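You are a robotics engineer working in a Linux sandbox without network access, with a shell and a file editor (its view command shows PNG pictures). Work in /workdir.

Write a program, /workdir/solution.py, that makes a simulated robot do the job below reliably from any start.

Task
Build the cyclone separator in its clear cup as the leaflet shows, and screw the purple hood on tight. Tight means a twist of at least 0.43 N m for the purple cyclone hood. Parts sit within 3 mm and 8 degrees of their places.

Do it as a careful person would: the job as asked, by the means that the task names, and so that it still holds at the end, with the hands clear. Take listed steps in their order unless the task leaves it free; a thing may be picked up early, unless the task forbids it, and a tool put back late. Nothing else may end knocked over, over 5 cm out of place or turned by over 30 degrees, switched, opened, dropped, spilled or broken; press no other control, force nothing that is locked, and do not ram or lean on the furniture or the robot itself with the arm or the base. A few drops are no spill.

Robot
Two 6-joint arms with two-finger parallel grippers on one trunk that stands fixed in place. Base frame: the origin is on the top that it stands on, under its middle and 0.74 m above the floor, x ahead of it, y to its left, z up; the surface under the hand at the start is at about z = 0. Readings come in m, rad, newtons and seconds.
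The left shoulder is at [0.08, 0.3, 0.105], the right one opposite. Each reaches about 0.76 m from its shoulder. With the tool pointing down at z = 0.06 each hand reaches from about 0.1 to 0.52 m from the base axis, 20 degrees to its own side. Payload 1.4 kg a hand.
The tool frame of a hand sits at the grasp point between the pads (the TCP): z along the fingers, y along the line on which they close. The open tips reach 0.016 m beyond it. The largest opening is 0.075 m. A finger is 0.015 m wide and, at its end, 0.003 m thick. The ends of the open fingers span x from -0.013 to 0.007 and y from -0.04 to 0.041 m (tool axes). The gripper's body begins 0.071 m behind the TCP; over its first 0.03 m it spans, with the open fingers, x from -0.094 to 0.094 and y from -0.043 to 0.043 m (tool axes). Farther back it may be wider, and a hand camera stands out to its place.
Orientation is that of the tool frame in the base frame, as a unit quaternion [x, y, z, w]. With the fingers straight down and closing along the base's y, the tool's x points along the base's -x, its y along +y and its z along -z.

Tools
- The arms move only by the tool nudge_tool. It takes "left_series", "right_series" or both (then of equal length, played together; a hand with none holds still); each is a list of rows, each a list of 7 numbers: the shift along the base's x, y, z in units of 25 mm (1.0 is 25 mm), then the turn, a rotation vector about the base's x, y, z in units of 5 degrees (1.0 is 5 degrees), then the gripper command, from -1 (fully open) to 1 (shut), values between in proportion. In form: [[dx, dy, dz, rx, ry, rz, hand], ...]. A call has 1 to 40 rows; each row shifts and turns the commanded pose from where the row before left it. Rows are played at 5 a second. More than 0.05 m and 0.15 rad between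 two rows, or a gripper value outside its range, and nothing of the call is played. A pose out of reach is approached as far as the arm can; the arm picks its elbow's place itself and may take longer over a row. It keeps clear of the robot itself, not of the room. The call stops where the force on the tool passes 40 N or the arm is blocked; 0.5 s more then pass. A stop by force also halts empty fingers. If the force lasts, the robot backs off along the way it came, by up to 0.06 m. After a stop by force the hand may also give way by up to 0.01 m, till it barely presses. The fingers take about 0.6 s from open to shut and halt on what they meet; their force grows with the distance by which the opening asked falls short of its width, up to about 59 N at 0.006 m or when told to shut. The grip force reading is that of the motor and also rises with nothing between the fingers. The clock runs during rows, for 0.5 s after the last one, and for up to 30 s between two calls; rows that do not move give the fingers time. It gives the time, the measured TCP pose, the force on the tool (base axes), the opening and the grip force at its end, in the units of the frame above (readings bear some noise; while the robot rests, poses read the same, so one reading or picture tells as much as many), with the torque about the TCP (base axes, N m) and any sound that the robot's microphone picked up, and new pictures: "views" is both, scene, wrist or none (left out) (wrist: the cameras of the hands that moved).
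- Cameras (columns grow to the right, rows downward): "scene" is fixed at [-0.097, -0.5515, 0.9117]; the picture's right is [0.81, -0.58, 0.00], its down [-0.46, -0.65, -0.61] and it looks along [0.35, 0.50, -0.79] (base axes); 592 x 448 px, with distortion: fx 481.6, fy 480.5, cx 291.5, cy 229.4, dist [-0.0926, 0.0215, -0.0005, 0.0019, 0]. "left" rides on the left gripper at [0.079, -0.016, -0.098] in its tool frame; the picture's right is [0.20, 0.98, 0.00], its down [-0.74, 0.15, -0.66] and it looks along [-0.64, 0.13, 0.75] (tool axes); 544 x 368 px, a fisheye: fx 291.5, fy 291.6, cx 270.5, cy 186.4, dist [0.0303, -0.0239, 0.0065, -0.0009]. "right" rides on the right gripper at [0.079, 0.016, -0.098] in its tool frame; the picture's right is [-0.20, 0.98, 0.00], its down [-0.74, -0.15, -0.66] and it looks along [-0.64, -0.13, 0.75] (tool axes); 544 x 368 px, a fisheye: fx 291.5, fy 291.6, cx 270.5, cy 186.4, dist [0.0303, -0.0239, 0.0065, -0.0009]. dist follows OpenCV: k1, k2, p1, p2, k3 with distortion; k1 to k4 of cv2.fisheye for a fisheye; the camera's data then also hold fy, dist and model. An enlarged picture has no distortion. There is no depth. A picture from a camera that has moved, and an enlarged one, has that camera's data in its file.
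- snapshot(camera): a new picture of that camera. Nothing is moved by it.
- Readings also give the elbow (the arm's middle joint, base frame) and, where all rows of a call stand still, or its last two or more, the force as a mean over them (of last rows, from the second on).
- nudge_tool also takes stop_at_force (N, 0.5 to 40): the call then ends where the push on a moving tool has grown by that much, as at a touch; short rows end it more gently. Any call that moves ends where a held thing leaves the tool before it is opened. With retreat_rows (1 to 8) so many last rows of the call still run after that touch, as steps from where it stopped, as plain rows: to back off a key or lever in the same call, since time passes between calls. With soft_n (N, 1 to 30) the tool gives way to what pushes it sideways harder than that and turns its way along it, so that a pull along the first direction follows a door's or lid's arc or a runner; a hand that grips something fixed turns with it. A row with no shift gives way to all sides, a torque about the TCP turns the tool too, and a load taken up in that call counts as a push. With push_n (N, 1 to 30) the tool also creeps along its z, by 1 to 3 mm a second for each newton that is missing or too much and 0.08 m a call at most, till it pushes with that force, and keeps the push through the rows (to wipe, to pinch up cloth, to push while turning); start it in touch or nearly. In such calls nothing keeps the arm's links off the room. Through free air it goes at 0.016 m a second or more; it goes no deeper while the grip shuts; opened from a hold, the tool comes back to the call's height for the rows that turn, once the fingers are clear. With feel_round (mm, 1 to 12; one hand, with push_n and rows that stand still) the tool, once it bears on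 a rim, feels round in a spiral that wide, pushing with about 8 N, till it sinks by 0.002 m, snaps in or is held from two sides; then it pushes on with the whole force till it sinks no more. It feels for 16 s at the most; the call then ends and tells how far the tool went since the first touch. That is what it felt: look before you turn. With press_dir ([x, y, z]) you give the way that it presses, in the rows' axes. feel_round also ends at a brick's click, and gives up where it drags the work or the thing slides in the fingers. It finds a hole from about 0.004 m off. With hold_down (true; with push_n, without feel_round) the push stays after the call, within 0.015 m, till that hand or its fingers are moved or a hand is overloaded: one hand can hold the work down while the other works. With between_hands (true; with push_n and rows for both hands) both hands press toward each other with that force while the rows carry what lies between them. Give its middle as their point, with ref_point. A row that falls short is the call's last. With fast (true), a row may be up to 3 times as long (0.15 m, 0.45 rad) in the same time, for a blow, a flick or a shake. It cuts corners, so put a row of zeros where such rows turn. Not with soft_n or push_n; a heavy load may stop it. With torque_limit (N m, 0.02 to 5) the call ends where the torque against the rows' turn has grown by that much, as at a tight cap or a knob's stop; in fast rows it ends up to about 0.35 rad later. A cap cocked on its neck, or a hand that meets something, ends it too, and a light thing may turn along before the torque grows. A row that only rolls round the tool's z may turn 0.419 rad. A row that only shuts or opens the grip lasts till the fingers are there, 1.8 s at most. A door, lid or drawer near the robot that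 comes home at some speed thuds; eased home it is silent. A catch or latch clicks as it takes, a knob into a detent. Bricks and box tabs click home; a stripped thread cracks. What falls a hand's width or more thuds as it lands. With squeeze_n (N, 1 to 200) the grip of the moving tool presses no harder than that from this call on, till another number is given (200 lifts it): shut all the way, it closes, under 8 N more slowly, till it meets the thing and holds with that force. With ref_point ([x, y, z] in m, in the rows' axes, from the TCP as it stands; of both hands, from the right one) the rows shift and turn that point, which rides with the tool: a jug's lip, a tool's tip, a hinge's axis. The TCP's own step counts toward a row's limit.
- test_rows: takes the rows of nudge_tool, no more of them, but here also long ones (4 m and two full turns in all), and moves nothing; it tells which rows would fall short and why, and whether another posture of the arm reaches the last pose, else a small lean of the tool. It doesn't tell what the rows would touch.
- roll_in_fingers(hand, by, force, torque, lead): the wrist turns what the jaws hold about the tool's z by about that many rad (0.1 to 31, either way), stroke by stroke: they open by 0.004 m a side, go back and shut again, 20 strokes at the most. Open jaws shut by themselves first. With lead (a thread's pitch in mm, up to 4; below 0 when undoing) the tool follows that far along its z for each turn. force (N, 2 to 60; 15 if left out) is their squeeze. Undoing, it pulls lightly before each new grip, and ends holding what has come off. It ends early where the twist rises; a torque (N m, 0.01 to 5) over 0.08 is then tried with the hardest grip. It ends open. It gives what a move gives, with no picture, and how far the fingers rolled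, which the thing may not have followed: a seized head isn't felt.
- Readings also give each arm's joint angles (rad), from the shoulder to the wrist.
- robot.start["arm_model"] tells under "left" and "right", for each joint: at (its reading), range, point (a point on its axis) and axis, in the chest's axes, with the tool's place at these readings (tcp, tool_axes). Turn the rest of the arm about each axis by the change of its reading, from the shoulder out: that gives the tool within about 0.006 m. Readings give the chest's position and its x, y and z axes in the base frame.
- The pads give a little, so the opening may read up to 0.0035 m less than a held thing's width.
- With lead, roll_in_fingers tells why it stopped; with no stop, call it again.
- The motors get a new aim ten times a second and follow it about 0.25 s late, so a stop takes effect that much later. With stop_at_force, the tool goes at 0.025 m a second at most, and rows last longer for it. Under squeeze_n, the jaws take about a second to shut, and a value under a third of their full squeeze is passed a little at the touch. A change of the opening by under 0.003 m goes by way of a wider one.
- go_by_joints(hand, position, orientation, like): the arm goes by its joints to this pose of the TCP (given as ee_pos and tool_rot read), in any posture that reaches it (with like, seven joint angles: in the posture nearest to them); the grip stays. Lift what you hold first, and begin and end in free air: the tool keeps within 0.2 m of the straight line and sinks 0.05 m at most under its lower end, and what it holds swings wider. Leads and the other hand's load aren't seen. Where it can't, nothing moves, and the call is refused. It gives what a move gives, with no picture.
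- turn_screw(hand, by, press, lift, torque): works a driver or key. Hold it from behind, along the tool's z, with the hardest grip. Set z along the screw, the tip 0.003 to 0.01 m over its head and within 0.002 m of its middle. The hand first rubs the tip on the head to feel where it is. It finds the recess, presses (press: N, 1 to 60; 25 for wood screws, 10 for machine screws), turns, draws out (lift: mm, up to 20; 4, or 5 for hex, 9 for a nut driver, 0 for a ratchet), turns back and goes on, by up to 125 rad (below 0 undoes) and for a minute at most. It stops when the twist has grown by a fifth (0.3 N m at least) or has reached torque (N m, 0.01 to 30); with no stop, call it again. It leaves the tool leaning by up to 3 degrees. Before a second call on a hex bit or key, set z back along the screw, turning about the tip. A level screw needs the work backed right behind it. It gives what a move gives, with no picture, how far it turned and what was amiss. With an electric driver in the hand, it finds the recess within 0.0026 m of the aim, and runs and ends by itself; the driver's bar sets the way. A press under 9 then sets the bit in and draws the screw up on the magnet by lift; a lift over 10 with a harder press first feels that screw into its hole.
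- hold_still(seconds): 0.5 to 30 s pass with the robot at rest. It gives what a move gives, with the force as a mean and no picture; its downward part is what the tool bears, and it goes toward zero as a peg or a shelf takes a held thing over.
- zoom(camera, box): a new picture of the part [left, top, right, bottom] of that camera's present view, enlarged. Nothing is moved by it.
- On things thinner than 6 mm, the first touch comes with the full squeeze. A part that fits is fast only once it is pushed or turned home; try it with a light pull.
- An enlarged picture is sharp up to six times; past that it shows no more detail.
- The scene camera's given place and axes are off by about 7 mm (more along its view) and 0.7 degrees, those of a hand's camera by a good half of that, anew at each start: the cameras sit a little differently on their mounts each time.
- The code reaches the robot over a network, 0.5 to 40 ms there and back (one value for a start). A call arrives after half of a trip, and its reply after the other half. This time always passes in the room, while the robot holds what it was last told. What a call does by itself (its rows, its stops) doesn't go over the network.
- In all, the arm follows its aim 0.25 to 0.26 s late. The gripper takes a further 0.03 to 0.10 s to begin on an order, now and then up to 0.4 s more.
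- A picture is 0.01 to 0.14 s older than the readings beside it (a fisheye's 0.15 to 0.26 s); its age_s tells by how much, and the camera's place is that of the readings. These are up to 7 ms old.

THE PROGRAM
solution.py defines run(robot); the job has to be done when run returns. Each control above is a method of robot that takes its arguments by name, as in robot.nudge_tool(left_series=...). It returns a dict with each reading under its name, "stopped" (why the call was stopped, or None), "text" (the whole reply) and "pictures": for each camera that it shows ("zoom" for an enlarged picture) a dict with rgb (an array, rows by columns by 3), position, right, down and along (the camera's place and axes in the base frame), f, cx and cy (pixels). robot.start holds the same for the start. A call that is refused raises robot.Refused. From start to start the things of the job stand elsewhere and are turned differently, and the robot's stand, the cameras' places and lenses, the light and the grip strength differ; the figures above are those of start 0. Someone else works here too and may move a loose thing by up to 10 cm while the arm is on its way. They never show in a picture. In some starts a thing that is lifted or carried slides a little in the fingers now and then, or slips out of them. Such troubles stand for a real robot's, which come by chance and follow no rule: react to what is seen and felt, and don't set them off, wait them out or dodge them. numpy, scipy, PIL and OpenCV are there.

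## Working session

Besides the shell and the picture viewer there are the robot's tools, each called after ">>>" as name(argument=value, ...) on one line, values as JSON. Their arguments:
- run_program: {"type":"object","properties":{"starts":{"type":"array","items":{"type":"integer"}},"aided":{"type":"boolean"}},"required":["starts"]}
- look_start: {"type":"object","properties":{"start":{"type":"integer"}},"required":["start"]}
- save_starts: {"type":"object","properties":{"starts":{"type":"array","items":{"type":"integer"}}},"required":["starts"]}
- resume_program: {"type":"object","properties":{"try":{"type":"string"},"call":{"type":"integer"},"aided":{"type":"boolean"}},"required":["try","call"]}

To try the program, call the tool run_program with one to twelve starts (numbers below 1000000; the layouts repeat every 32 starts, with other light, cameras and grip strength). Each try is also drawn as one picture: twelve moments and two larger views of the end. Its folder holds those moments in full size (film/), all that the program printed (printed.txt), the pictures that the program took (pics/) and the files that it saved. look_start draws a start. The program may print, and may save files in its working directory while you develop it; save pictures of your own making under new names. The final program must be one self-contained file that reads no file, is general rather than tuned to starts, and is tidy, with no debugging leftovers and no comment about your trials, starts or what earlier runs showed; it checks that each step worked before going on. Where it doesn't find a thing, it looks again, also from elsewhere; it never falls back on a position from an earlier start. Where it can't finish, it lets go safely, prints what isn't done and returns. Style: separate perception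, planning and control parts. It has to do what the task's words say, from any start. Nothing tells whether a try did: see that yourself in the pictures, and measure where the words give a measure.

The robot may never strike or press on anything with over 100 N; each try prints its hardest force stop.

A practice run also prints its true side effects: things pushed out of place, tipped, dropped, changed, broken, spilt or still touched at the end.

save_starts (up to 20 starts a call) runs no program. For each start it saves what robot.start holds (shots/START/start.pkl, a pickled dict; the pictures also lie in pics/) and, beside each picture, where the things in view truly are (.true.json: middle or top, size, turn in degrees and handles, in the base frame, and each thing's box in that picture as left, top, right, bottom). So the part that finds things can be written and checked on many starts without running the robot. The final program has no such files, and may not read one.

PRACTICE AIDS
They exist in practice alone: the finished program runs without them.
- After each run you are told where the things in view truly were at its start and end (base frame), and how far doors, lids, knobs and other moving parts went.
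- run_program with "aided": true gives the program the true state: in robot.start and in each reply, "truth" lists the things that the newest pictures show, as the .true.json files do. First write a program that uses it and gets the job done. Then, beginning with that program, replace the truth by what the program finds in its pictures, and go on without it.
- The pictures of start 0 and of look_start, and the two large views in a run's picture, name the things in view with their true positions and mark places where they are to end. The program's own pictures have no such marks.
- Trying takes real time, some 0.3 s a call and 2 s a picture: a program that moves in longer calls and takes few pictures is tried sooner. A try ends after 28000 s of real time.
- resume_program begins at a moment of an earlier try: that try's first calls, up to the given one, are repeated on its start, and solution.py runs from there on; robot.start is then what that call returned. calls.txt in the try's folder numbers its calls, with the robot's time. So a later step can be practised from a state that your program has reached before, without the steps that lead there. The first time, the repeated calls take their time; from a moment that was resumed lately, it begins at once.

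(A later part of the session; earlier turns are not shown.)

```bash
cd /workdir && ls && wc -l solution.py && cmp solution.py old/final_046.py && echo same
```

```text
__pycache__
build.sh
dev
dump.py
mk.sh
mont.py
notes.sh
old
pics
runs
shots
show.py
solution.py
src
start0
2562 solution.py
same
```

```bash
cd /workdir && cat src/g_job.py
```

```text
# =============================================================================
# The job: building
# =============================================================================

ATTEMPTS = 12           # at each step
REFUSALS = 32           # ways of getting at a part that are tried in one attempt
CREEP = 0.07            # how far the soft arm stretches, for the depth to which it presses
STALLED = 0.0045        # a part that stays this much higher than its aim has caught on something
WIGGLE = np.vstack([circle(2 * MM, 5, -0.003), (0, 0, -0.003)])
NUDGES = np.array([(0, 0), (0, 0), (1.5, 0), (-1.5, 0), (0, 1.5), (0, -1.5)]) * MM
TIGHT_TWIST = 0.58      # N m over the twist of free running; 0.43 is asked for
THREAD_STIFFNESS = 0.028 / DEG
LEAST_TURN, MOST_TURN = 270 * DEG, 1000 * DEG


class Screwing:
    """Turns the hood on its thread, stroke by stroke, and keeps count."""

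    def __init__(self, hood):
        self.hood, self.turned, self.moments = hood, 0.0, []

    @property
    def lacking(self):
        """How much twist is still to come; the readings include the joints' friction."""
        if not self.moments:
            return TIGHT_TWIST
        return TIGHT_TWIST + np.clip(np.median(self.moments[:12]), 0, 0.3) - self.moments[-1]

    def tools(self, grips):
        """Tool poses for grips on the hood, at the height that it has now come down to."""
        return shift(z=-THREAD_LEAD * self.turned) @ shift(*place(self.hood.pose)) @ grips

    def tighten(self, arm, stroke):
        """Clockwise strokes till the twist says that the hood is tight."""
        while self.lacking > 0.03:
            if self.turned > MOST_TURN:
                raise Trouble("it does not get tight")
            arm.grip(self.hood)
            angle, end = 0.0, STROKE_STEP * (len(stroke) - 1)
            while self.lacking > 0.03 and angle < end - DEG:
                step = min(np.clip(self.lacking / THREAD_STIFFNESS, 3 * DEG, 20 * DEG), end - angle)
                way = self.tools(rz(-angle - step * np.r_[0.5, 1]) @ stroke[0])
                arm.straight(shift(z=-PRESS) @ way, TRAVEL, touching=True)
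                if not arm.holds(HOOD):
                    raise Trouble("the fingers have slipped off")
                angle, self.turned = angle + step, self.turned + step
                self.moments.append(arm.read("moment")[2])
            arm.let_go(openings(HOOD)[0])
            if self.lacking > 0.03:
                arm.straight(self.tools(stroke[::-4]), TRAVEL)

    def undo(self, arm, stroke):
        """Strokes the other way, till the hood is off its thread."""
        for _ in range(int(self.turned / (STROKE_STEP * (len(stroke) - 1)) + 1.5)):
            arm.straight(self.tools(stroke[::4]), TRAVEL)
            arm.grip(self.hood)
            self.turned = max(0, self.turned - STROKE_STEP * (len(stroke) - 1))
            arm.straight(self.tools(stroke[::-4]), CARRY, touching=True)
            arm.let_go(openings(HOOD)[0])


class Job:
    def __init__(self, robot):
        link = Link(robot)
        self.arms = {name: Arm(link, name) for name in SIDE}
        self.bench = Bench()
        self.mover = Mover(self.arms, self.bench)
        self.eyes = Eyes(link, self.arms, self.bench)
        self.scout = Scout(self.arms, self.bench, self.eyes, self.mover)
        self.screwing, self.tight = None, False

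    def run(self):
        """Takes the leaflet's steps in their order; one that fails is tried again."""
        self.mover.rise()
        self.scout.survey()
        attempts = Counter()
        while not self.tight:
            to_do = self.bench.to_do
            kind = to_do[0] if to_do else HOOD
            attempts[len(to_do)] += 1
            if attempts[len(to_do)] == 1:
                for arm in self.arms.values():
                    arm.setbacks.clear()
            if attempts[len(to_do)] > ATTEMPTS:
                raise Trouble(f"too many attempts with the {kind.name} have failed")
            try:
                self.build_in(kind) if to_do else self.screw_tight()
            except MISHAPS as trouble:
                print(f"The {kind.name}: {trouble}.")
                self.recover()

    def build_in(self, kind):
        """Makes one move with a part of this kind: into its seat, or to a stopover."""
        built = len(self.bench.assembly)
        self.scout.update(kind)
        if len(self.bench.assembly) > built:
            return
        arm, move = self.go_for(kind)
        try:
            self.pick(arm, move)
            self.put(arm, move.spot)
        except MISHAPS:
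            arm.setbacks.append(arm.goal)
            raise

    def go_for(self, kind):
        """Chooses a move that the robot accepts, and brings the hand before the part."""
        things = self.bench.loose(kind)
        if not things:
            raise Trouble("it was not found")
        things = [thing for thing in things if self.bench.over_cup(thing)] or things
        planner = MovePlanner(self.mover.spaces())
        for _ in range(REFUSALS):
            thing, seat = planner.match(things, self.bench.seats(kind))
            move = planner.first_move(thing, seat, self.bench.stopovers(thing, thing.pose))
            arm = self.arms[move.hand]
            if move.cost == np.inf:
                break
            if self.mover.approach(arm, move.tool @ BACK_OFF, move.tool, openings(kind)[0]):
                return arm, move
        raise Trouble("neither hand can get at it")

    def pick(self, arm, move):
        self.scout.confirm(arm, move.thing)
        way = [move.tool @ shift(z=-0.035), move.tool]
        if not arm.accepts(arm.corners_through([arm.tool, *way])):
            raise OutOfReach(f"the {arm.name} arm cannot reach it")
        arm.straight(way, APPROACH)
        arm.settle(move.tool, PAD, 1.8 * MM)
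        arm.grip(move.thing)
        height = lift_height(self.mover.space(arm), move.thing, move.thing.pose)
        arm.straight([shift(z=height) @ arm.tool], APPROACH)
        self.scout.check_grip(arm)

    def carry(self, arm, spot):
        """Brings the held part over the spot, turned as suits the arm best."""
        thing, space = arm.load.thing, self.mover.space(arm)
        options = rz(np.arange(0, 2 * np.pi - DEG, spot.period or 3 * DEG)) @ inv(arm.load.pose)
        costs = place_cost(space, thing, spot, options)
        for _ in range(REFUSALS // 4 if np.isfinite(costs.min()) else 0):
            grip = options[(costs + space.aversion(spot.pose @ options)).argmin()]
            over = over_spot(arm.model, thing.kind, spot, grip)
            if self.mover.approach(arm, over, spot.pose @ grip):
                return
        raise Trouble("it cannot be put there as it is held")

    def put(self, arm, spot):
        """Puts the held part at the spot, and looks whether it sits there."""
        thing = arm.load.thing
        self.carry(arm, spot)
        target = spot.pose
        for nudge in NUDGES:
            above = shift(z=spot.entry + LOOK_ABOVE) @ tool_for(arm, target, spot.period)
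            arm.straight([above], APPROACH)
            self.scout.check_grip(arm)
            target, _ = self.scout.apparent(arm, spot, arm.held)
            if self.lower(arm, spot, shift(*nudge) @ target):
                break
        else:
            raise Trouble("it does not go in")
        thing.pose = spot.pose @ inv(target) @ arm.held.pose
        arm.let_go(openings(thing.kind)[1])
        self.mover.back_off(arm)
        self.bench.lose(thing)
        found = self.scout.inspect(arm, thing, spot)
        if not found or found.fixed != spot.final:
            raise Trouble("it is not seen to sit right")
        self.bench.things.append(found)

    def lower(self, arm, spot, target):
        """Lowers the held part onto the target; whether it went all the way."""
        tool = tool_for(arm, target, spot.period)
        out = (place(tool) - arm.model.foot) * (1, 1, 0)
        tool = shift(*-CREEP * spot.depth * out / norm(out)) @ tool
        poised = shift(z=spot.entry + 0.003) @ tool
        arm.straight([poised], INSERT)
        arm.settle(poised, place(arm.load.pose), 1.2 * MM)
        rest = max(spot.entry - 0.009 + spot.depth, 0)
        for height in np.linspace(0, rest, int(rest / 0.02 + 1.9))[::-1] - spot.depth:
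            for way in (shift(z=[height]), shift(*WIGGLE.T) @ shift(z=height)):
                arm.straight(way @ tool, INSERT, touching=True)
                if place(arm.held.pose)[2] - place(target)[2] < max(height, 0) + STALLED:
                    break
            else:
                return False
        tolerance = (0.6 if spot.depth == TOUCH else 1.2) * MM
        arm.settle(shift(z=-TOUCH) @ tool, place(arm.load.pose), tolerance)
        return True

    def screw_tight(self):
        """Screws the hood tight; if it jams on the way, frees it to be put on anew."""
        screwing = self.screwing = self.screwing or Screwing(self.bench.assembly[-1])
        hand, stroke = screwing_stroke(self.mover.spaces(), screwing.hood)
        if hand is None:
            raise Trouble("neither hand can turn it")
        arm, start = self.arms[hand], screwing.tools(stroke[0])
        if not self.mover.approach(arm, start @ BACK_OFF, start, openings(HOOD)[0]):
            raise Trouble(f"the {hand} arm cannot reach it")
        arm.straight([start], APPROACH)
        screwing.tighten(arm, stroke)
        if screwing.turned < LEAST_TURN:
            screwing.undo(arm, stroke)
            screwing.hood.fixed, self.screwing = False, None
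            raise Trouble("it jams before it is down")
        self.tight = True
        self.mover.back_off(arm)

    def recover(self):
        """After a trouble: puts down what is still held, and draws the hand back."""
        arm = self.mover.active
        if not arm:
            return
        thing = arm.load and arm.load.thing
        if thing and not thing.fixed:
            for spot in [*self.bench.stopovers(thing, arm.held.pose), Spot(thing.pose)]:
                with suppress(*MISHAPS):
                    if arm.holds(thing.kind):
                        return self.put(arm, spot)
            if arm.load:
                thing.pose = arm.held.pose
                self.bench.lose(thing)
        with suppress(*MISHAPS):
            arm.let_go(min(max(arm.opening, arm.width + 0.011), FULL_OPENING))
            self.mover.back_off(arm)


def run(robot):
    job = Job(robot)
    try:
        job.run()
    except MISHAPS as trouble:
        parts = [f"the {kind.name}" for kind in dict.fromkeys(job.bench.to_do)]
        print(f"Stopped: {trouble}. Not done: {', '.join([*parts, 'screwing the hood tight'])}.")
    try:
        if job.mover.active:
            job.mover.park(job.mover.active)
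    except MISHAPS as trouble:
        print(f"The hand could not be parked: {trouble}.")
```

```bash
cd /workdir && cat src/f_scouting.py
```

```text
# =============================================================================
# The job: what is known of the bench
# =============================================================================

SEARCH_ORDER = [STAND, HOOD, SKIRT, DISC, CONE, DECK, SHROUD, CARTRIDGE, TUBE]
BEFORE_THE_ROBOT = ((0.3, 0.0), 0.2, 0.5)
CUP_RADIUS = 0.061


def distance_on_table(points, things):
    return np.min([thing.distance(points * (1, 1, 0) + (0, 0, 0.008)) for thing in things], 0)


class Bench:
    """The things that have been found, and the spots where parts may go."""

    def __init__(self):
        self.things, self.jig = [], None
        self.lost = {}          # by kind, the part that went missing last, as it was then
        self.robot_base = np.eye(4)

    @property
    def surroundings(self):
        fixtures = [Thing(MAST, self.robot_base)]
        fixtures += [Thing(ARM_FOOT, self.robot_base @ shift(*BASE * (1, side, 0)))
                     for side in SIDE.values()]
        if self.jig:
            fixtures += [Thing(zone, self.jig.pose) for zone in (LEAFLET_ZONE, NEIGHBOUR_ZONES)]
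        return fixtures

    @property
    def known(self):
        return self.things + self.surroundings

    @property
    def obstacles(self):
        return self.known + self.sought

    @property
    def sought(self):
        """The lost parts that have not been found again."""
        return [self.lost[kind] for kind in self.missing() if kind in self.lost]

    @property
    def region(self):
        """The centre and half sizes of the area in which parts may lie."""
        return (0.3, place(self.jig.pose)[1]), 0.32, 0.46

    @property
    def assembly(self):
        """The jig and the parts that are built in, from the bottom up."""
        return [thing for thing in self.things if thing.fixed]

    @property
    def to_do(self):
        return BUILD_ORDER[len(self.assembly[1:]):]

    def loose(self, kind):
        return [thing for thing in self.things if thing.kind is kind and not thing.fixed]

    def but(self, thing):
        return [other for other in self.things if other is not thing]

    def over_cup(self, thing):
        return norm((thing.middle - place(self.jig.pose))[:2]) < CUP_RADIUS

    def missing(self):
        """How many of each kind have not been found."""
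        lacking = {kind: max(1, BUILD_ORDER.count(kind)) - sum(t.kind is kind for t in self.things)
                   for kind in SEARCH_ORDER}
        return {kind: count for kind, count in lacking.items() if count > 0}

    def lose(self, thing):
        self.things, self.lost[thing.kind] = self.but(thing), thing

    def hiding_places(self):
        """Points at which the missing things may be, and how likely each is."""
        table = table_points(*self.region, 0.025) + (0, 0, 0.02)
        table = table[distance_on_table(table, self.known) > 0.005]
        points, weights = [table], [np.full(len(table), 1 / len(table))]
        top = self.assembly[-1].hull[:, 2].max()
        for last in self.sought:
            near = np.exp(-(norm((table - last.middle)[:, :2], axis=1) / 0.12) ** 2) + 1e-9
            points += [table, circle(HOLE_CIRCLE, 8, top + 0.005) + place(self.jig.pose)]
            weights += [3 * near / near.sum(), np.full(8, 2 if self.over_cup(last) else 0.1)]
        return np.vstack(points), np.concatenate(weights)

    def seats(self, kind):
        """The places in the assembly that are open to a part of this kind."""
        axis = self.jig.pose @ shift(z=kind.seat * MM) @ rz(np.pi / 2)
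        holes = circle(HOLE_CIRCLE, 6) if kind is CONE else np.zeros((1, 3))
        taken = [place(thing.pose) for thing in self.assembly if thing.kind is kind]
        return [Spot(pose, (kind.entry - kind.seat) * MM, (kind.clear - kind.seat) * MM, True,
                     kind.period, TOUCH if kind.floats else PRESS)
                for pose in axis @ shift(*holes.T)
                if all(norm(place(pose) - other) > 0.015 for other in taken)]

    def stopovers(self, thing, pose):
        """Spots near the pose where the part may be put down, to be gripped anew."""
        kind = thing.kind
        points = table_points((0.32, place(self.jig.pose)[1]), 0.2, 0.36, 0.04)
        room = distance_on_table(points, self.but(thing) + self.surroundings)
        points = points[room > kind.shape.size + 0.025]
        points = points[np.argsort(norm(points - place(pose), axis=1))]
        spots = [Spot(shift(*point)) for point in points[::len(points) // 12 + 1]]
        if kind is CONE:
            spots = [Spot(stand.pose @ shift(x * MM, y * MM, 0.010), 0.030, 0.048)
                     for stand in self.loose(STAND) for x, y, _, _ in STAND_HOLES]
            spots = [spot for spot in spots if all(
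                norm(place(spot.pose) - place(cone.pose)) > 0.015 for cone in self.loose(CONE))]
        if kind.lying and tilt(pose) > 45 * DEG:
            spots += [Spot(lying) for point in points[:32:8]
                      for lying in resting_poses(kind, point, True)[::3]]
        return spots


# =============================================================================
# The job: taking pictures
# =============================================================================

class Eyes:
    """Takes pictures, and knows where their cameras were and what the robot covers."""

    def __init__(self, link, arms, bench):
        self.link, self.arms, self.bench = link, arms, bench
        self.first_pictures = link.readings["pictures"]
        self.scene_pose = reported_pose(self.first_pictures["scene"])
        self.table_tints = {camera: [] for camera in self.first_pictures}
        self.scene_helps = True

    def pose(self, camera):
        arm = self.arms.get(camera)
        return arm.model.camera(arm.joints) if arm else self.scene_pose

    def view(self, camera, picture):
        covers = [moved_balls(self.bench.robot_base, balls) for balls in MAST_COVERS]
        for name, arm in self.arms.items():
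            margin = 0.008 if name != camera else 0.004 if arm.calibration.tcp is None else 0.0005
            groups = arm_covers(arm.model, arm.joints, arm.width, margin)
            covers += groups[:-1] if name == camera else groups
        view = View(picture, self.pose(camera), covers)
        view.table_tint = np.median(self.table_tints[camera] or [TABLE_TINT], 0)
        return view

    def wide(self, camera):
        view = self.view(camera, self.link.call("snapshot", camera=camera)["pictures"][camera])
        tint = view.measure_table(table_points(*BEFORE_THE_ROBOT, 0.012), self.bench.things)
        if tint is not None:
            self.table_tints[camera].append(tint)
            view.table_tint = np.median(self.table_tints[camera], 0)
        return view

    def zoom(self, camera, box):
        return self.view(camera, self.link.call("zoom", camera=camera, box=box)["pictures"]["zoom"])

    def close(self, camera, points):
        """An enlarged view of the points."""
        lens = Lens(self.first_pictures[camera])
        return self.zoom(camera, lens.box_round(apply(inv(self.pose(camera)), points), 75))

    def tiles(self, region):
        """Enlarged views of the scene camera that together show the region."""
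        whole = self.scene_past([])
        points = table_points(*region, 0.02) + (0, 0, 0.025)
        pixels = whole.project(points[whole.shows(points)])
        if not len(pixels) or not self.scene_helps:
            return []
        picture = np.array([whole.lens.width, whole.lens.height])
        size = picture * np.clip(whole.scale(points.mean(0)) / 1000, 1 / 6, 1)
        low = np.minimum(pixels.min(0) - 0.05 * size, picture - size).clip(0)
        high = np.minimum(pixels.max(0) - 0.95 * size, picture - size).clip(low)
        counts = np.ceil((high - low) / (0.9 * size)).astype(int) + 1
        corners = np.c_[tuple(grid(*map(np.linspace, low, high, counts)))]
        return [self.zoom("scene", [int(value) for value in (*corner, *(corner + size))])
                for corner in corners
                if (np.abs(pixels - corner - size / 2) < 0.45 * size).all(1).sum() > 10]

    def scene_past(self, covers):
        """What the scene camera would show past these groups of balls."""
        return View(self.first_pictures["scene"], self.scene_pose, covers)

    def would_show(self, arm, postures, points):
        """Which points the hand camera would show well, from each posture."""
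        covers = arm_covers(arm.model, arm.joints, FULL_OPENING, 0.006)[4:-1]
        now = View(self.first_pictures[arm.name], self.pose(arm.name), covers)
        alike = apply(now.pose @ inv(arm.model.camera(postures)), points)
        return (now.shows(alike) & now.lens.inside(now.project(alike), 25)
                & (now.scale(alike) > 1.1 * DETAIL))


# =============================================================================
# The job: finding the things and keeping track of them
# =============================================================================

class Scout:
    """Looks for things with all three cameras, and checks on them as the work goes on."""

    def __init__(self, arms, bench, eyes, mover):
        self.arms, self.bench, self.eyes, self.mover = arms, bench, eyes, mover

    def survey(self):
        self.bench.jig = self.jig_from_above() or self.jig_from_the_hands()
        self.bench.things = [self.bench.jig]
        views = self.eyes.tiles(self.bench.region)
        for arm in sorted(self.arms.values(),
                          key=lambda arm: -norm(arm.model.foot - self.bench.jig.middle)):
            views += self.calibrate(arm)
        ready = [arm for arm in self.arms.values() if arm.calibration.done]
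        if not ready:
            raise Trouble("no hand camera could make out the jig")
        drift = [place(arm.model.tool(arm.home) - forward(arm.side, arm.home)) for arm in ready]
        self.bench.robot_base = shift(*np.mean(drift, 0)[:2])
        self.search(views)

    def jig_from_above(self):
        """Finds the jig with the scene camera, whose pose is then counted from it."""
        points = table_points(*BEFORE_THE_ROBOT, 0.02)
        weights = np.ones(len(points))
        for needed in (0.8, 0.65, 0.5):
            weights[self.clear_view(points, weights)] *= 10
            self.eyes.wide("scene")
            views = self.eyes.tiles(BEFORE_THE_ROBOT)
            for jig in find(views, JIG, 1, BEFORE_THE_ROBOT, [], SURE - 0.1):
                jig = Thing(JIG, levelled(jig.pose), fixed=True)
                view = self.eyes.close("scene", jig.hull)
                pose, fit = measure_camera(view, jig, 0.5, SCENE_CAMERA_DOUBT)
                if fit.support > SURE - 0.1 and view.shows(jig.dabs).mean() >= needed:
                    self.eyes.scene_pose = pose
                    return jig
                weights[norm(points - place(jig.pose), axis=1) < 0.13] *= 10
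        return None

    def clear_view(self, points, weights):
        """Parks the arms where they hide least of the weighted points; which ones stay hidden."""
        in_view, hidden = self.eyes.scene_past([]).shows(points), np.zeros(len(points), bool)
        for arm in self.arms.values():
            postures = parkings(arm.side)
            covers = (arm_covers(arm.model, joints, FULL_OPENING, 0.008) for joints in postures)
            covered = in_view & ~np.array([self.eyes.scene_past(c).shows(points) for c in covers])
            best = (covered @ weights / weights.sum() + 0.02 * np.arange(len(postures))).argmin()
            arm.parking, hidden = postures[best], hidden | covered[best]
            self.mover.park(arm)
        return hidden

    def jig_from_the_hands(self):
        """Finds the jig with a hand camera; the scene camera, which cannot, is then left aside."""
        self.eyes.scene_helps = False
        for arm in self.arms.values():
            for posture in peeks(arm.side):
                self.mover.travel(arm, posture)
                view = self.eyes.wide(arm.name)
                spots = peaks_on_table([view], JIG, BEFORE_THE_ROBOT, [], False)
                for spot in itertools.islice(spots, 6):
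                    pose, fit = measure_camera(view, Thing(JIG, shift(*spot)), 9, HAND_CAMERA_DOUBT)
                    if fit.support > SURE:
                        # The camera's place is known better than its aim.
                        there = (shift(*place(view.pose)) @ rz(heading(fit.motion))
                                 @ shift(*spot - place(pose)))
                        return Thing(JIG, levelled(there), fixed=True)
        raise Trouble("the jig with the cup was not found")

    def calibrate(self, arm, wanted=6):
        """Sights the jig from several postures; gives the wide views that were taken."""
        jig, calibration = self.bench.jig, arm.calibration
        postures = lookouts(self.mover.space(arm, high=True), 6000)
        shown = self.eyes.would_show(arm, postures, jig.dabs).mean(1)
        postures, shown, views = postures[shown > 0.65], shown[shown > 0.65], []
        for _ in range(min(2 * wanted, len(postures))):
            away = norm(place(arm.model.camera(postures)) - jig.middle, axis=1)
            worth = (calibration.gain(postures) + 8 * shown - 10 * away
                     - 0.5 * np.abs(postures - arm.joints).max(1))
            shown[worth.argmax()] = -np.inf
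            try:
                self.mover.travel(arm, postures[worth.argmax()], FULL_OPENING)
            except Trouble:
                continue
            views += self.sight_jig(arm)
            if len(views) == wanted:
                break
        if calibration.done:
            calibration.tcp = measure_tcp(views, arm.model.nominal_mount)
            calibration.solve()
        return views

    def sight_jig(self, arm):
        jig, calibration = self.bench.jig, arm.calibration
        wide = self.eyes.wide(arm.name)
        for doubt in sorted({np.clip(3 * calibration.doubt(arm.joints), 2, 9), 9}):
            pose, fit = measure_camera(wide, jig, doubt, HAND_CAMERA_DOUBT)
            if fit.support > SURE - 0.1:
                close = self.eyes.close(arm.name, apply(wide.pose @ inv(pose), jig.hull))
                close.pose = pose
                wide.pose, fit = measure_camera(close, jig, 0.5, HAND_CAMERA_DOUBT)
                if fit.support > SURE - 0.05:
                    calibration.add(arm.joints, wide.pose, fit.information)
                    return [wide]
        return []

    def search(self, views, looks=8):
        """Finds the missing things, looking with the hands where the views show nothing."""
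        bench, arm, seen = self.bench, None, []
        points, weights = bench.hiding_places()
        for look in range(looks + 1):
            seen += views
            self.find_on_table(views, SURE + 0.07)
            for lost in bench.sought if arm else ():
                self.find_off_table(arm, lost, seen)
            if not bench.missing() or not looks:
                return
            if look < looks:
                for view in views:
                    searched = view.unhidden(points, bench.things) & (view.scale(points) > DETAIL)
                    weights[searched & (points[:, 2] < 0.05)] *= 0.2
                arm, shown = self.look_at(points, weights, seen)
                weights[shown] *= 0.5
                views = [self.eyes.wide(arm.name)]
        self.find_on_table(seen, SURE - 0.1)

    def find_on_table(self, views, least):
        """Adds the missing things that the views show with at least that credibility."""
        bench = self.bench
        for kind, count in bench.missing().items():
            bench.things += find(views, kind, count, bench.region, bench.known, least)

    def find_off_table(self, arm, lost, views):
        """Looks for a lost part in its seats, and on or against other things."""
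        bench, kind = self.bench, lost.kind
        for seat in bench.seats(kind) if kind in bench.to_do[:1] else ():
            if views[-1].shows(place(seat.above(seat.entry))):
                found = self.inspect(arm, Thing(kind, seat.pose), seat)
                if found:
                    return bench.things.append(found)
        places = perches(kind, lost.middle, bench.things)
        for middle in itertools.islice(peaks_on_perches(views, kind, places, bench.things), 3):
            if views[-1].shows(middle):
                view = self.eyes.close(arm.name, middle + (kind.shape.size + 0.015) * SIX_WAYS)
                found = find_fallen(view, kind, middle, bench.things)
                if found:
                    return bench.things.append(found)

    def look_at(self, points, weights, earlier):
        """Brings a hand camera near the weighted points from a new side; the arm and its points."""
        options = []
        for name in self.mover.spaces():
            arm = self.arms[name]
            postures = lookouts(self.mover.space(arm, high=True))
            shown = self.eyes.would_show(arm, postures, points)
            eyes = place(arm.model.camera(postures))
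            rays = eyes[:, None] - points
            worth = (shown * rays[..., 2] / (rays ** 2).sum(-1)) @ weights
            for view in earlier:
                worth *= np.minimum(norm(eyes - place(view.pose), axis=1) / 0.2, 1)
            worth *= 1.5 if arm is self.mover.active else 1
            options += [(worth[i], arm, postures[i], shown[i]) for i in np.argsort(-worth)[:6]]
        for _, arm, posture, shown in sorted(options, key=lambda option: -option[0]):
            with suppress(Trouble):
                self.mover.travel(arm, posture, FULL_OPENING)
                return arm, shown
        raise Trouble("neither hand can look round")

    def follow_moves(self, views, things):
        """Finds those of the things again that someone has moved; whether there were any."""
        bench, moved = self.bench, False
        for thing in (thing for thing in things if not thing.fixed):
            found = find_moved(views, thing, bench.but(thing) + bench.surroundings)
            if found:
                thing.pose, moved = found.pose, True
        return moved

    def update(self, kind):
        """Brings the bench up to date before a part of this kind is fetched."""
        views = self.eyes.tiles(self.bench.region)
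        self.follow_moves(views, self.bench.things)
        if self.bench.missing():
            if self.mover.active:
                views.append(self.eyes.wide(self.mover.active.name))
            urgent = kind in self.bench.missing() and (
                kind in self.bench.lost or not self.bench.loose(kind))
            self.search(views, looks=8 if urgent else 0)

    def confirm(self, arm, thing):
        """Measures a part that the hand is about to grip; Trouble if anything has been moved."""
        others, expected = self.bench.but(thing), thing.at(thing.pose)
        if self.follow_moves([self.eyes.wide(arm.name)], others):
            raise Trouble("something near it has been moved")
        view = self.eyes.close(arm.name, np.vstack([thing.hull + 0.012, thing.hull - 0.012]))
        fit = measure_loose(view, thing, others)
        if fit.support < SURE or has_left([view], thing.at(fit.pose), others):
            self.bench.lose(thing)
            raise Trouble("it is no longer where it was seen")
        thing.pose = fit.pose
        if max(apart(thing, expected), norm(place(thing.pose - expected.pose))) > 0.012:
            raise Trouble("it has been moved")

    def check_grip(self, arm):
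        """Measures how the part sits in the fingers."""
        if not arm.holds(arm.load.thing.kind):
            raise Trouble("it has slipped from the fingers")
        view = self.eyes.close(arm.name, arm.held.hull)
        fit = measure_held(view, arm.held, self.bench.but(arm.load.thing), arm.tool)
        if fit.support > SURE - 0.1:
            arm.load.pose = inv(arm.tool) @ fit.pose

    def apparent(self, arm, spot, part):
        """The spot's pose as the hand camera sees it past the part, and the view that shows it."""
        if not spot.final:
            return spot.pose, self.eyes.close(arm.name, part.hull)
        assembly = self.bench.assembly
        view = self.eyes.close(arm.name, np.vstack([part.hull, *(t.hull for t in assembly[-7:])]))
        loose = [thing for thing in self.bench.but(arm.load and arm.load.thing) if not thing.fixed]
        target = measure_assembly(view, assembly, [part, *loose]).motion @ spot.pose
        # The parts below may have shifted; so for one that floats the arm's reckoning counts more.
        return line(spot.pose, target, 6)[2] if part.kind.floats else target, view

    def inspect(self, arm, part, spot):
        """Looks for the part at a spot; gives it as it is found there, fixed if it sits well."""
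        kind, others = part.kind, self.bench.things
        target, view = self.apparent(arm, spot, part)
        spin = rz(spin_to(spot.pose, part.pose, spot.period))
        fit = measure_seated(view, part.at(target @ spin), others)
        if credibility(view, kind, fit, others) < SURE - 0.05:
            return None
        found, wanted = Thing(kind, spot.pose @ inv(target) @ fit.pose), part.at(spot.pose @ spin)
        miss, (aside, askew) = found.middle - wanted.middle, kind.leeway
        if (spot.final and norm(miss[:2]) < aside * MM and miss[2] < 3.5 * MM
                and norm(gap(found.pose, wanted.pose)[3:]) < askew * DEG):
            # Each cone draws the deck along to where it belongs.
            pose = wanted.pose if kind in (DECK, CONE) else found.pose
            return Thing(kind, levelled(pose, place(spot.pose)[2]), fixed=True)
        return found
```

```bash
cd /workdir && cat dev/bias5.py; echo ------; cat dev/bias5b.py; echo -----; cat dev/final2.py; echo ----; ls runs | sed 's/_.*//' | sort | uniq -c | tail -15; nproc; free -g
```

```text
"""how well do variants of aim and check measure a part's offset from the cup's axis?"""
exec(open('/workdir/dev/lib.py').read())
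rows=[]
for d in [d for n in sys.argv[2:] for d in sorted(glob.glob('/workdir/runs/%03d_start*'%int(n)))]:
    name='%d.%s'%(int(d.split('/')[-1][:3]),d.split('start')[-1]); R=Run(name); L=R.log
    for i,e in enumerate(L):
        if e['name']!='measure_seated' or [x['name'] for x in L[i-3:i]]!=['measure_held','measure_assembly','measure_assembly']: continue
        _,as_,rs=R.call(i); k=as_[1].kind
        if k not in (DECK,DISC,CARTRIDGE) or rs.support<0.5: continue
        (_,ah,rh),(_,a1,r1),(_,a2,r2)=[R.call(j) for j in (i-3,i-2,i-1)]
        v=as_[0]; ts=[t for t in R.truth(v.num) if t.kind is k]; th=[t for t in R.truth(ah[0].num) if t.kind is k]
        if not ts or not th or norm((ts[0].middle-place(R.jig))[:2])>0.006: continue
        fixed=a2[1]; n=4
        row=dict(run=name,i=i,kind=k.name,axis=place(R.jig),true2=ts[0].middle,true1=th[0].middle,eye2=place(v.pose),eye1=place(a1[0].pose),seen2=as_[1].at(rs.pose).middle,seen1=ah[1].at(rh.pose).middle,
                 all1={t.kind.name:t.middle for t in R.truth(ah[0].num)},all2={t.kind.name:t.middle for t in R.truth(v.num)})
        deck=[t for t in fixed if t.kind is DECK]
        def centred(t):
            ref=deck[0] if t.kind is CONE else t
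            return t.at(shift(*(place(R.jig)-place(ref.pose))[:2])@t.pose)
        nominal=[centred(t) for t in fixed]
        for tag,a,r in (('2',a2,r2),('1',a1,r1)):
            row['chain'+tag]=r.motion
            for key,ref,rest in (('jig',fixed[:1],fixed[1:]),('nomall',nominal,[]),('nomrigid',nominal[:n],nominal[n:])):
                f=measure_assembly(a[0],ref,rest+a[2]); row[key+tag]=f.motion; row[key+'n'+tag]=f.count
        rows.append(row)
pickle.dump(rows,open(sys.argv[1],'wb'))
------
exec(open('/workdir/dev/lib.py').read())
rows=sum((pickle.load(open(f,'rb')) for f in glob.glob('/tmp/b5?.pkl')),[])
def P(m,p): return apply(m,p[None])[0]
for k in (DECK,DISC,CARTRIDGE):
    rs=[r for r in rows if r['kind']==k.name]
    for tag in '12':
        print(k.name,len(rs),'aim' if tag=='1' else 'check')
        for ref in ('chain','jig','nomall','nomrigid'):
            s='   %-9s'%ref
            for w in (0,0.33,0.5,1):
                E=[]
                for r in rs:
                    p=w*P(inv(r[ref+tag]),r['seen'+tag])+(1-w)*r['seen'+tag]; E.append((p-r['true'+tag])[:2])
                E=np.array(E)*1000; n=norm(E,axis=1); s+=' | w%.2f rms %.2f max %.1f'%(w,np.sqrt((n**2).mean()),n.max())
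            print(s)
-----
"""true offsets (mm) of the built-in parts from their nominal places, before the hood is screwed"""
import sys,glob,pickle,numpy as np
from collections import defaultdict
def load(n):
    out=[]
    with open(n,'rb') as f:
        while True:
            try: out.append(pickle.load(f))
            except Exception: return out
S=defaultdict(list)
for d in [d for n in sys.argv[1:] for d in sorted(glob.glob('/workdir/runs/%03d_start*'%int(n)))]:
    V=load(d+'/views.pkl'); cup=next(t for v in V for t in v['truth'] if t['name'].endswith('cup')); ax=np.array(cup['centre'][:2])-(0.016,0)
    last={}; cones={}
    for v in V:
        for t in v['truth']:
            p=(np.array(t['centre'][:2])-ax)*1000; n=t['name'].split()[-1]
            if n=='cone' and np.hypot(*p)<45 and abs(t['centre'][2]-0.095)<0.002:
                k=round((np.degrees(np.arctan2(p[1],p[0]))-30)/60)%6; a=np.radians(30+60*k); cones[k]=(p-35*np.array([np.cos(a),np.sin(a)]),t['tilt'])
            elif np.hypot(*p)<10: last[n]=(p,t['tilt'],(t['yaw']-30+30)%60-30)
    for n,x in last.items(): S[n].append((*x[0],x[1],x[2]))
    for x in cones.values(): S['cone'].append((*x[0],x[1],0))
    if len(cones)==6: S['worst cone'].append((*max((x[0] for x in cones.values()),key=lambda p:np.hypot(*p)),max(x[1] for x in cones.values()),0))
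for n in 'tube skirt shroud deck cone disc cartridge'.split()+['worst cone']:
    v=np.array(S[n]); r=np.hypot(*v[:,:2].T); print('%-11s n%3d mean'%(n,len(v)),v[:,:2].mean(0).round(2),'rms %.2f'%np.sqrt((r**2).mean()),'top',np.sort(r)[-5:].round(1),'tilt max',v[:,2].max(),'yaw sd %.1f max %.0f'%(v[:,3].std(),np.abs(v[:,3]).max()) if n in('deck','disc') else '')
----
     12 029
     12 030
      4 031
     12 032
     12 033
      6 037
     12 038
     12 039
     12 040
     12 041
     12 042
     12 043
     12 044
      1 045
     12 046
2
               total        used        free      shared  buff/cache   available
Mem:               3           0           2           0           0           3
Swap:              0           0           0
```

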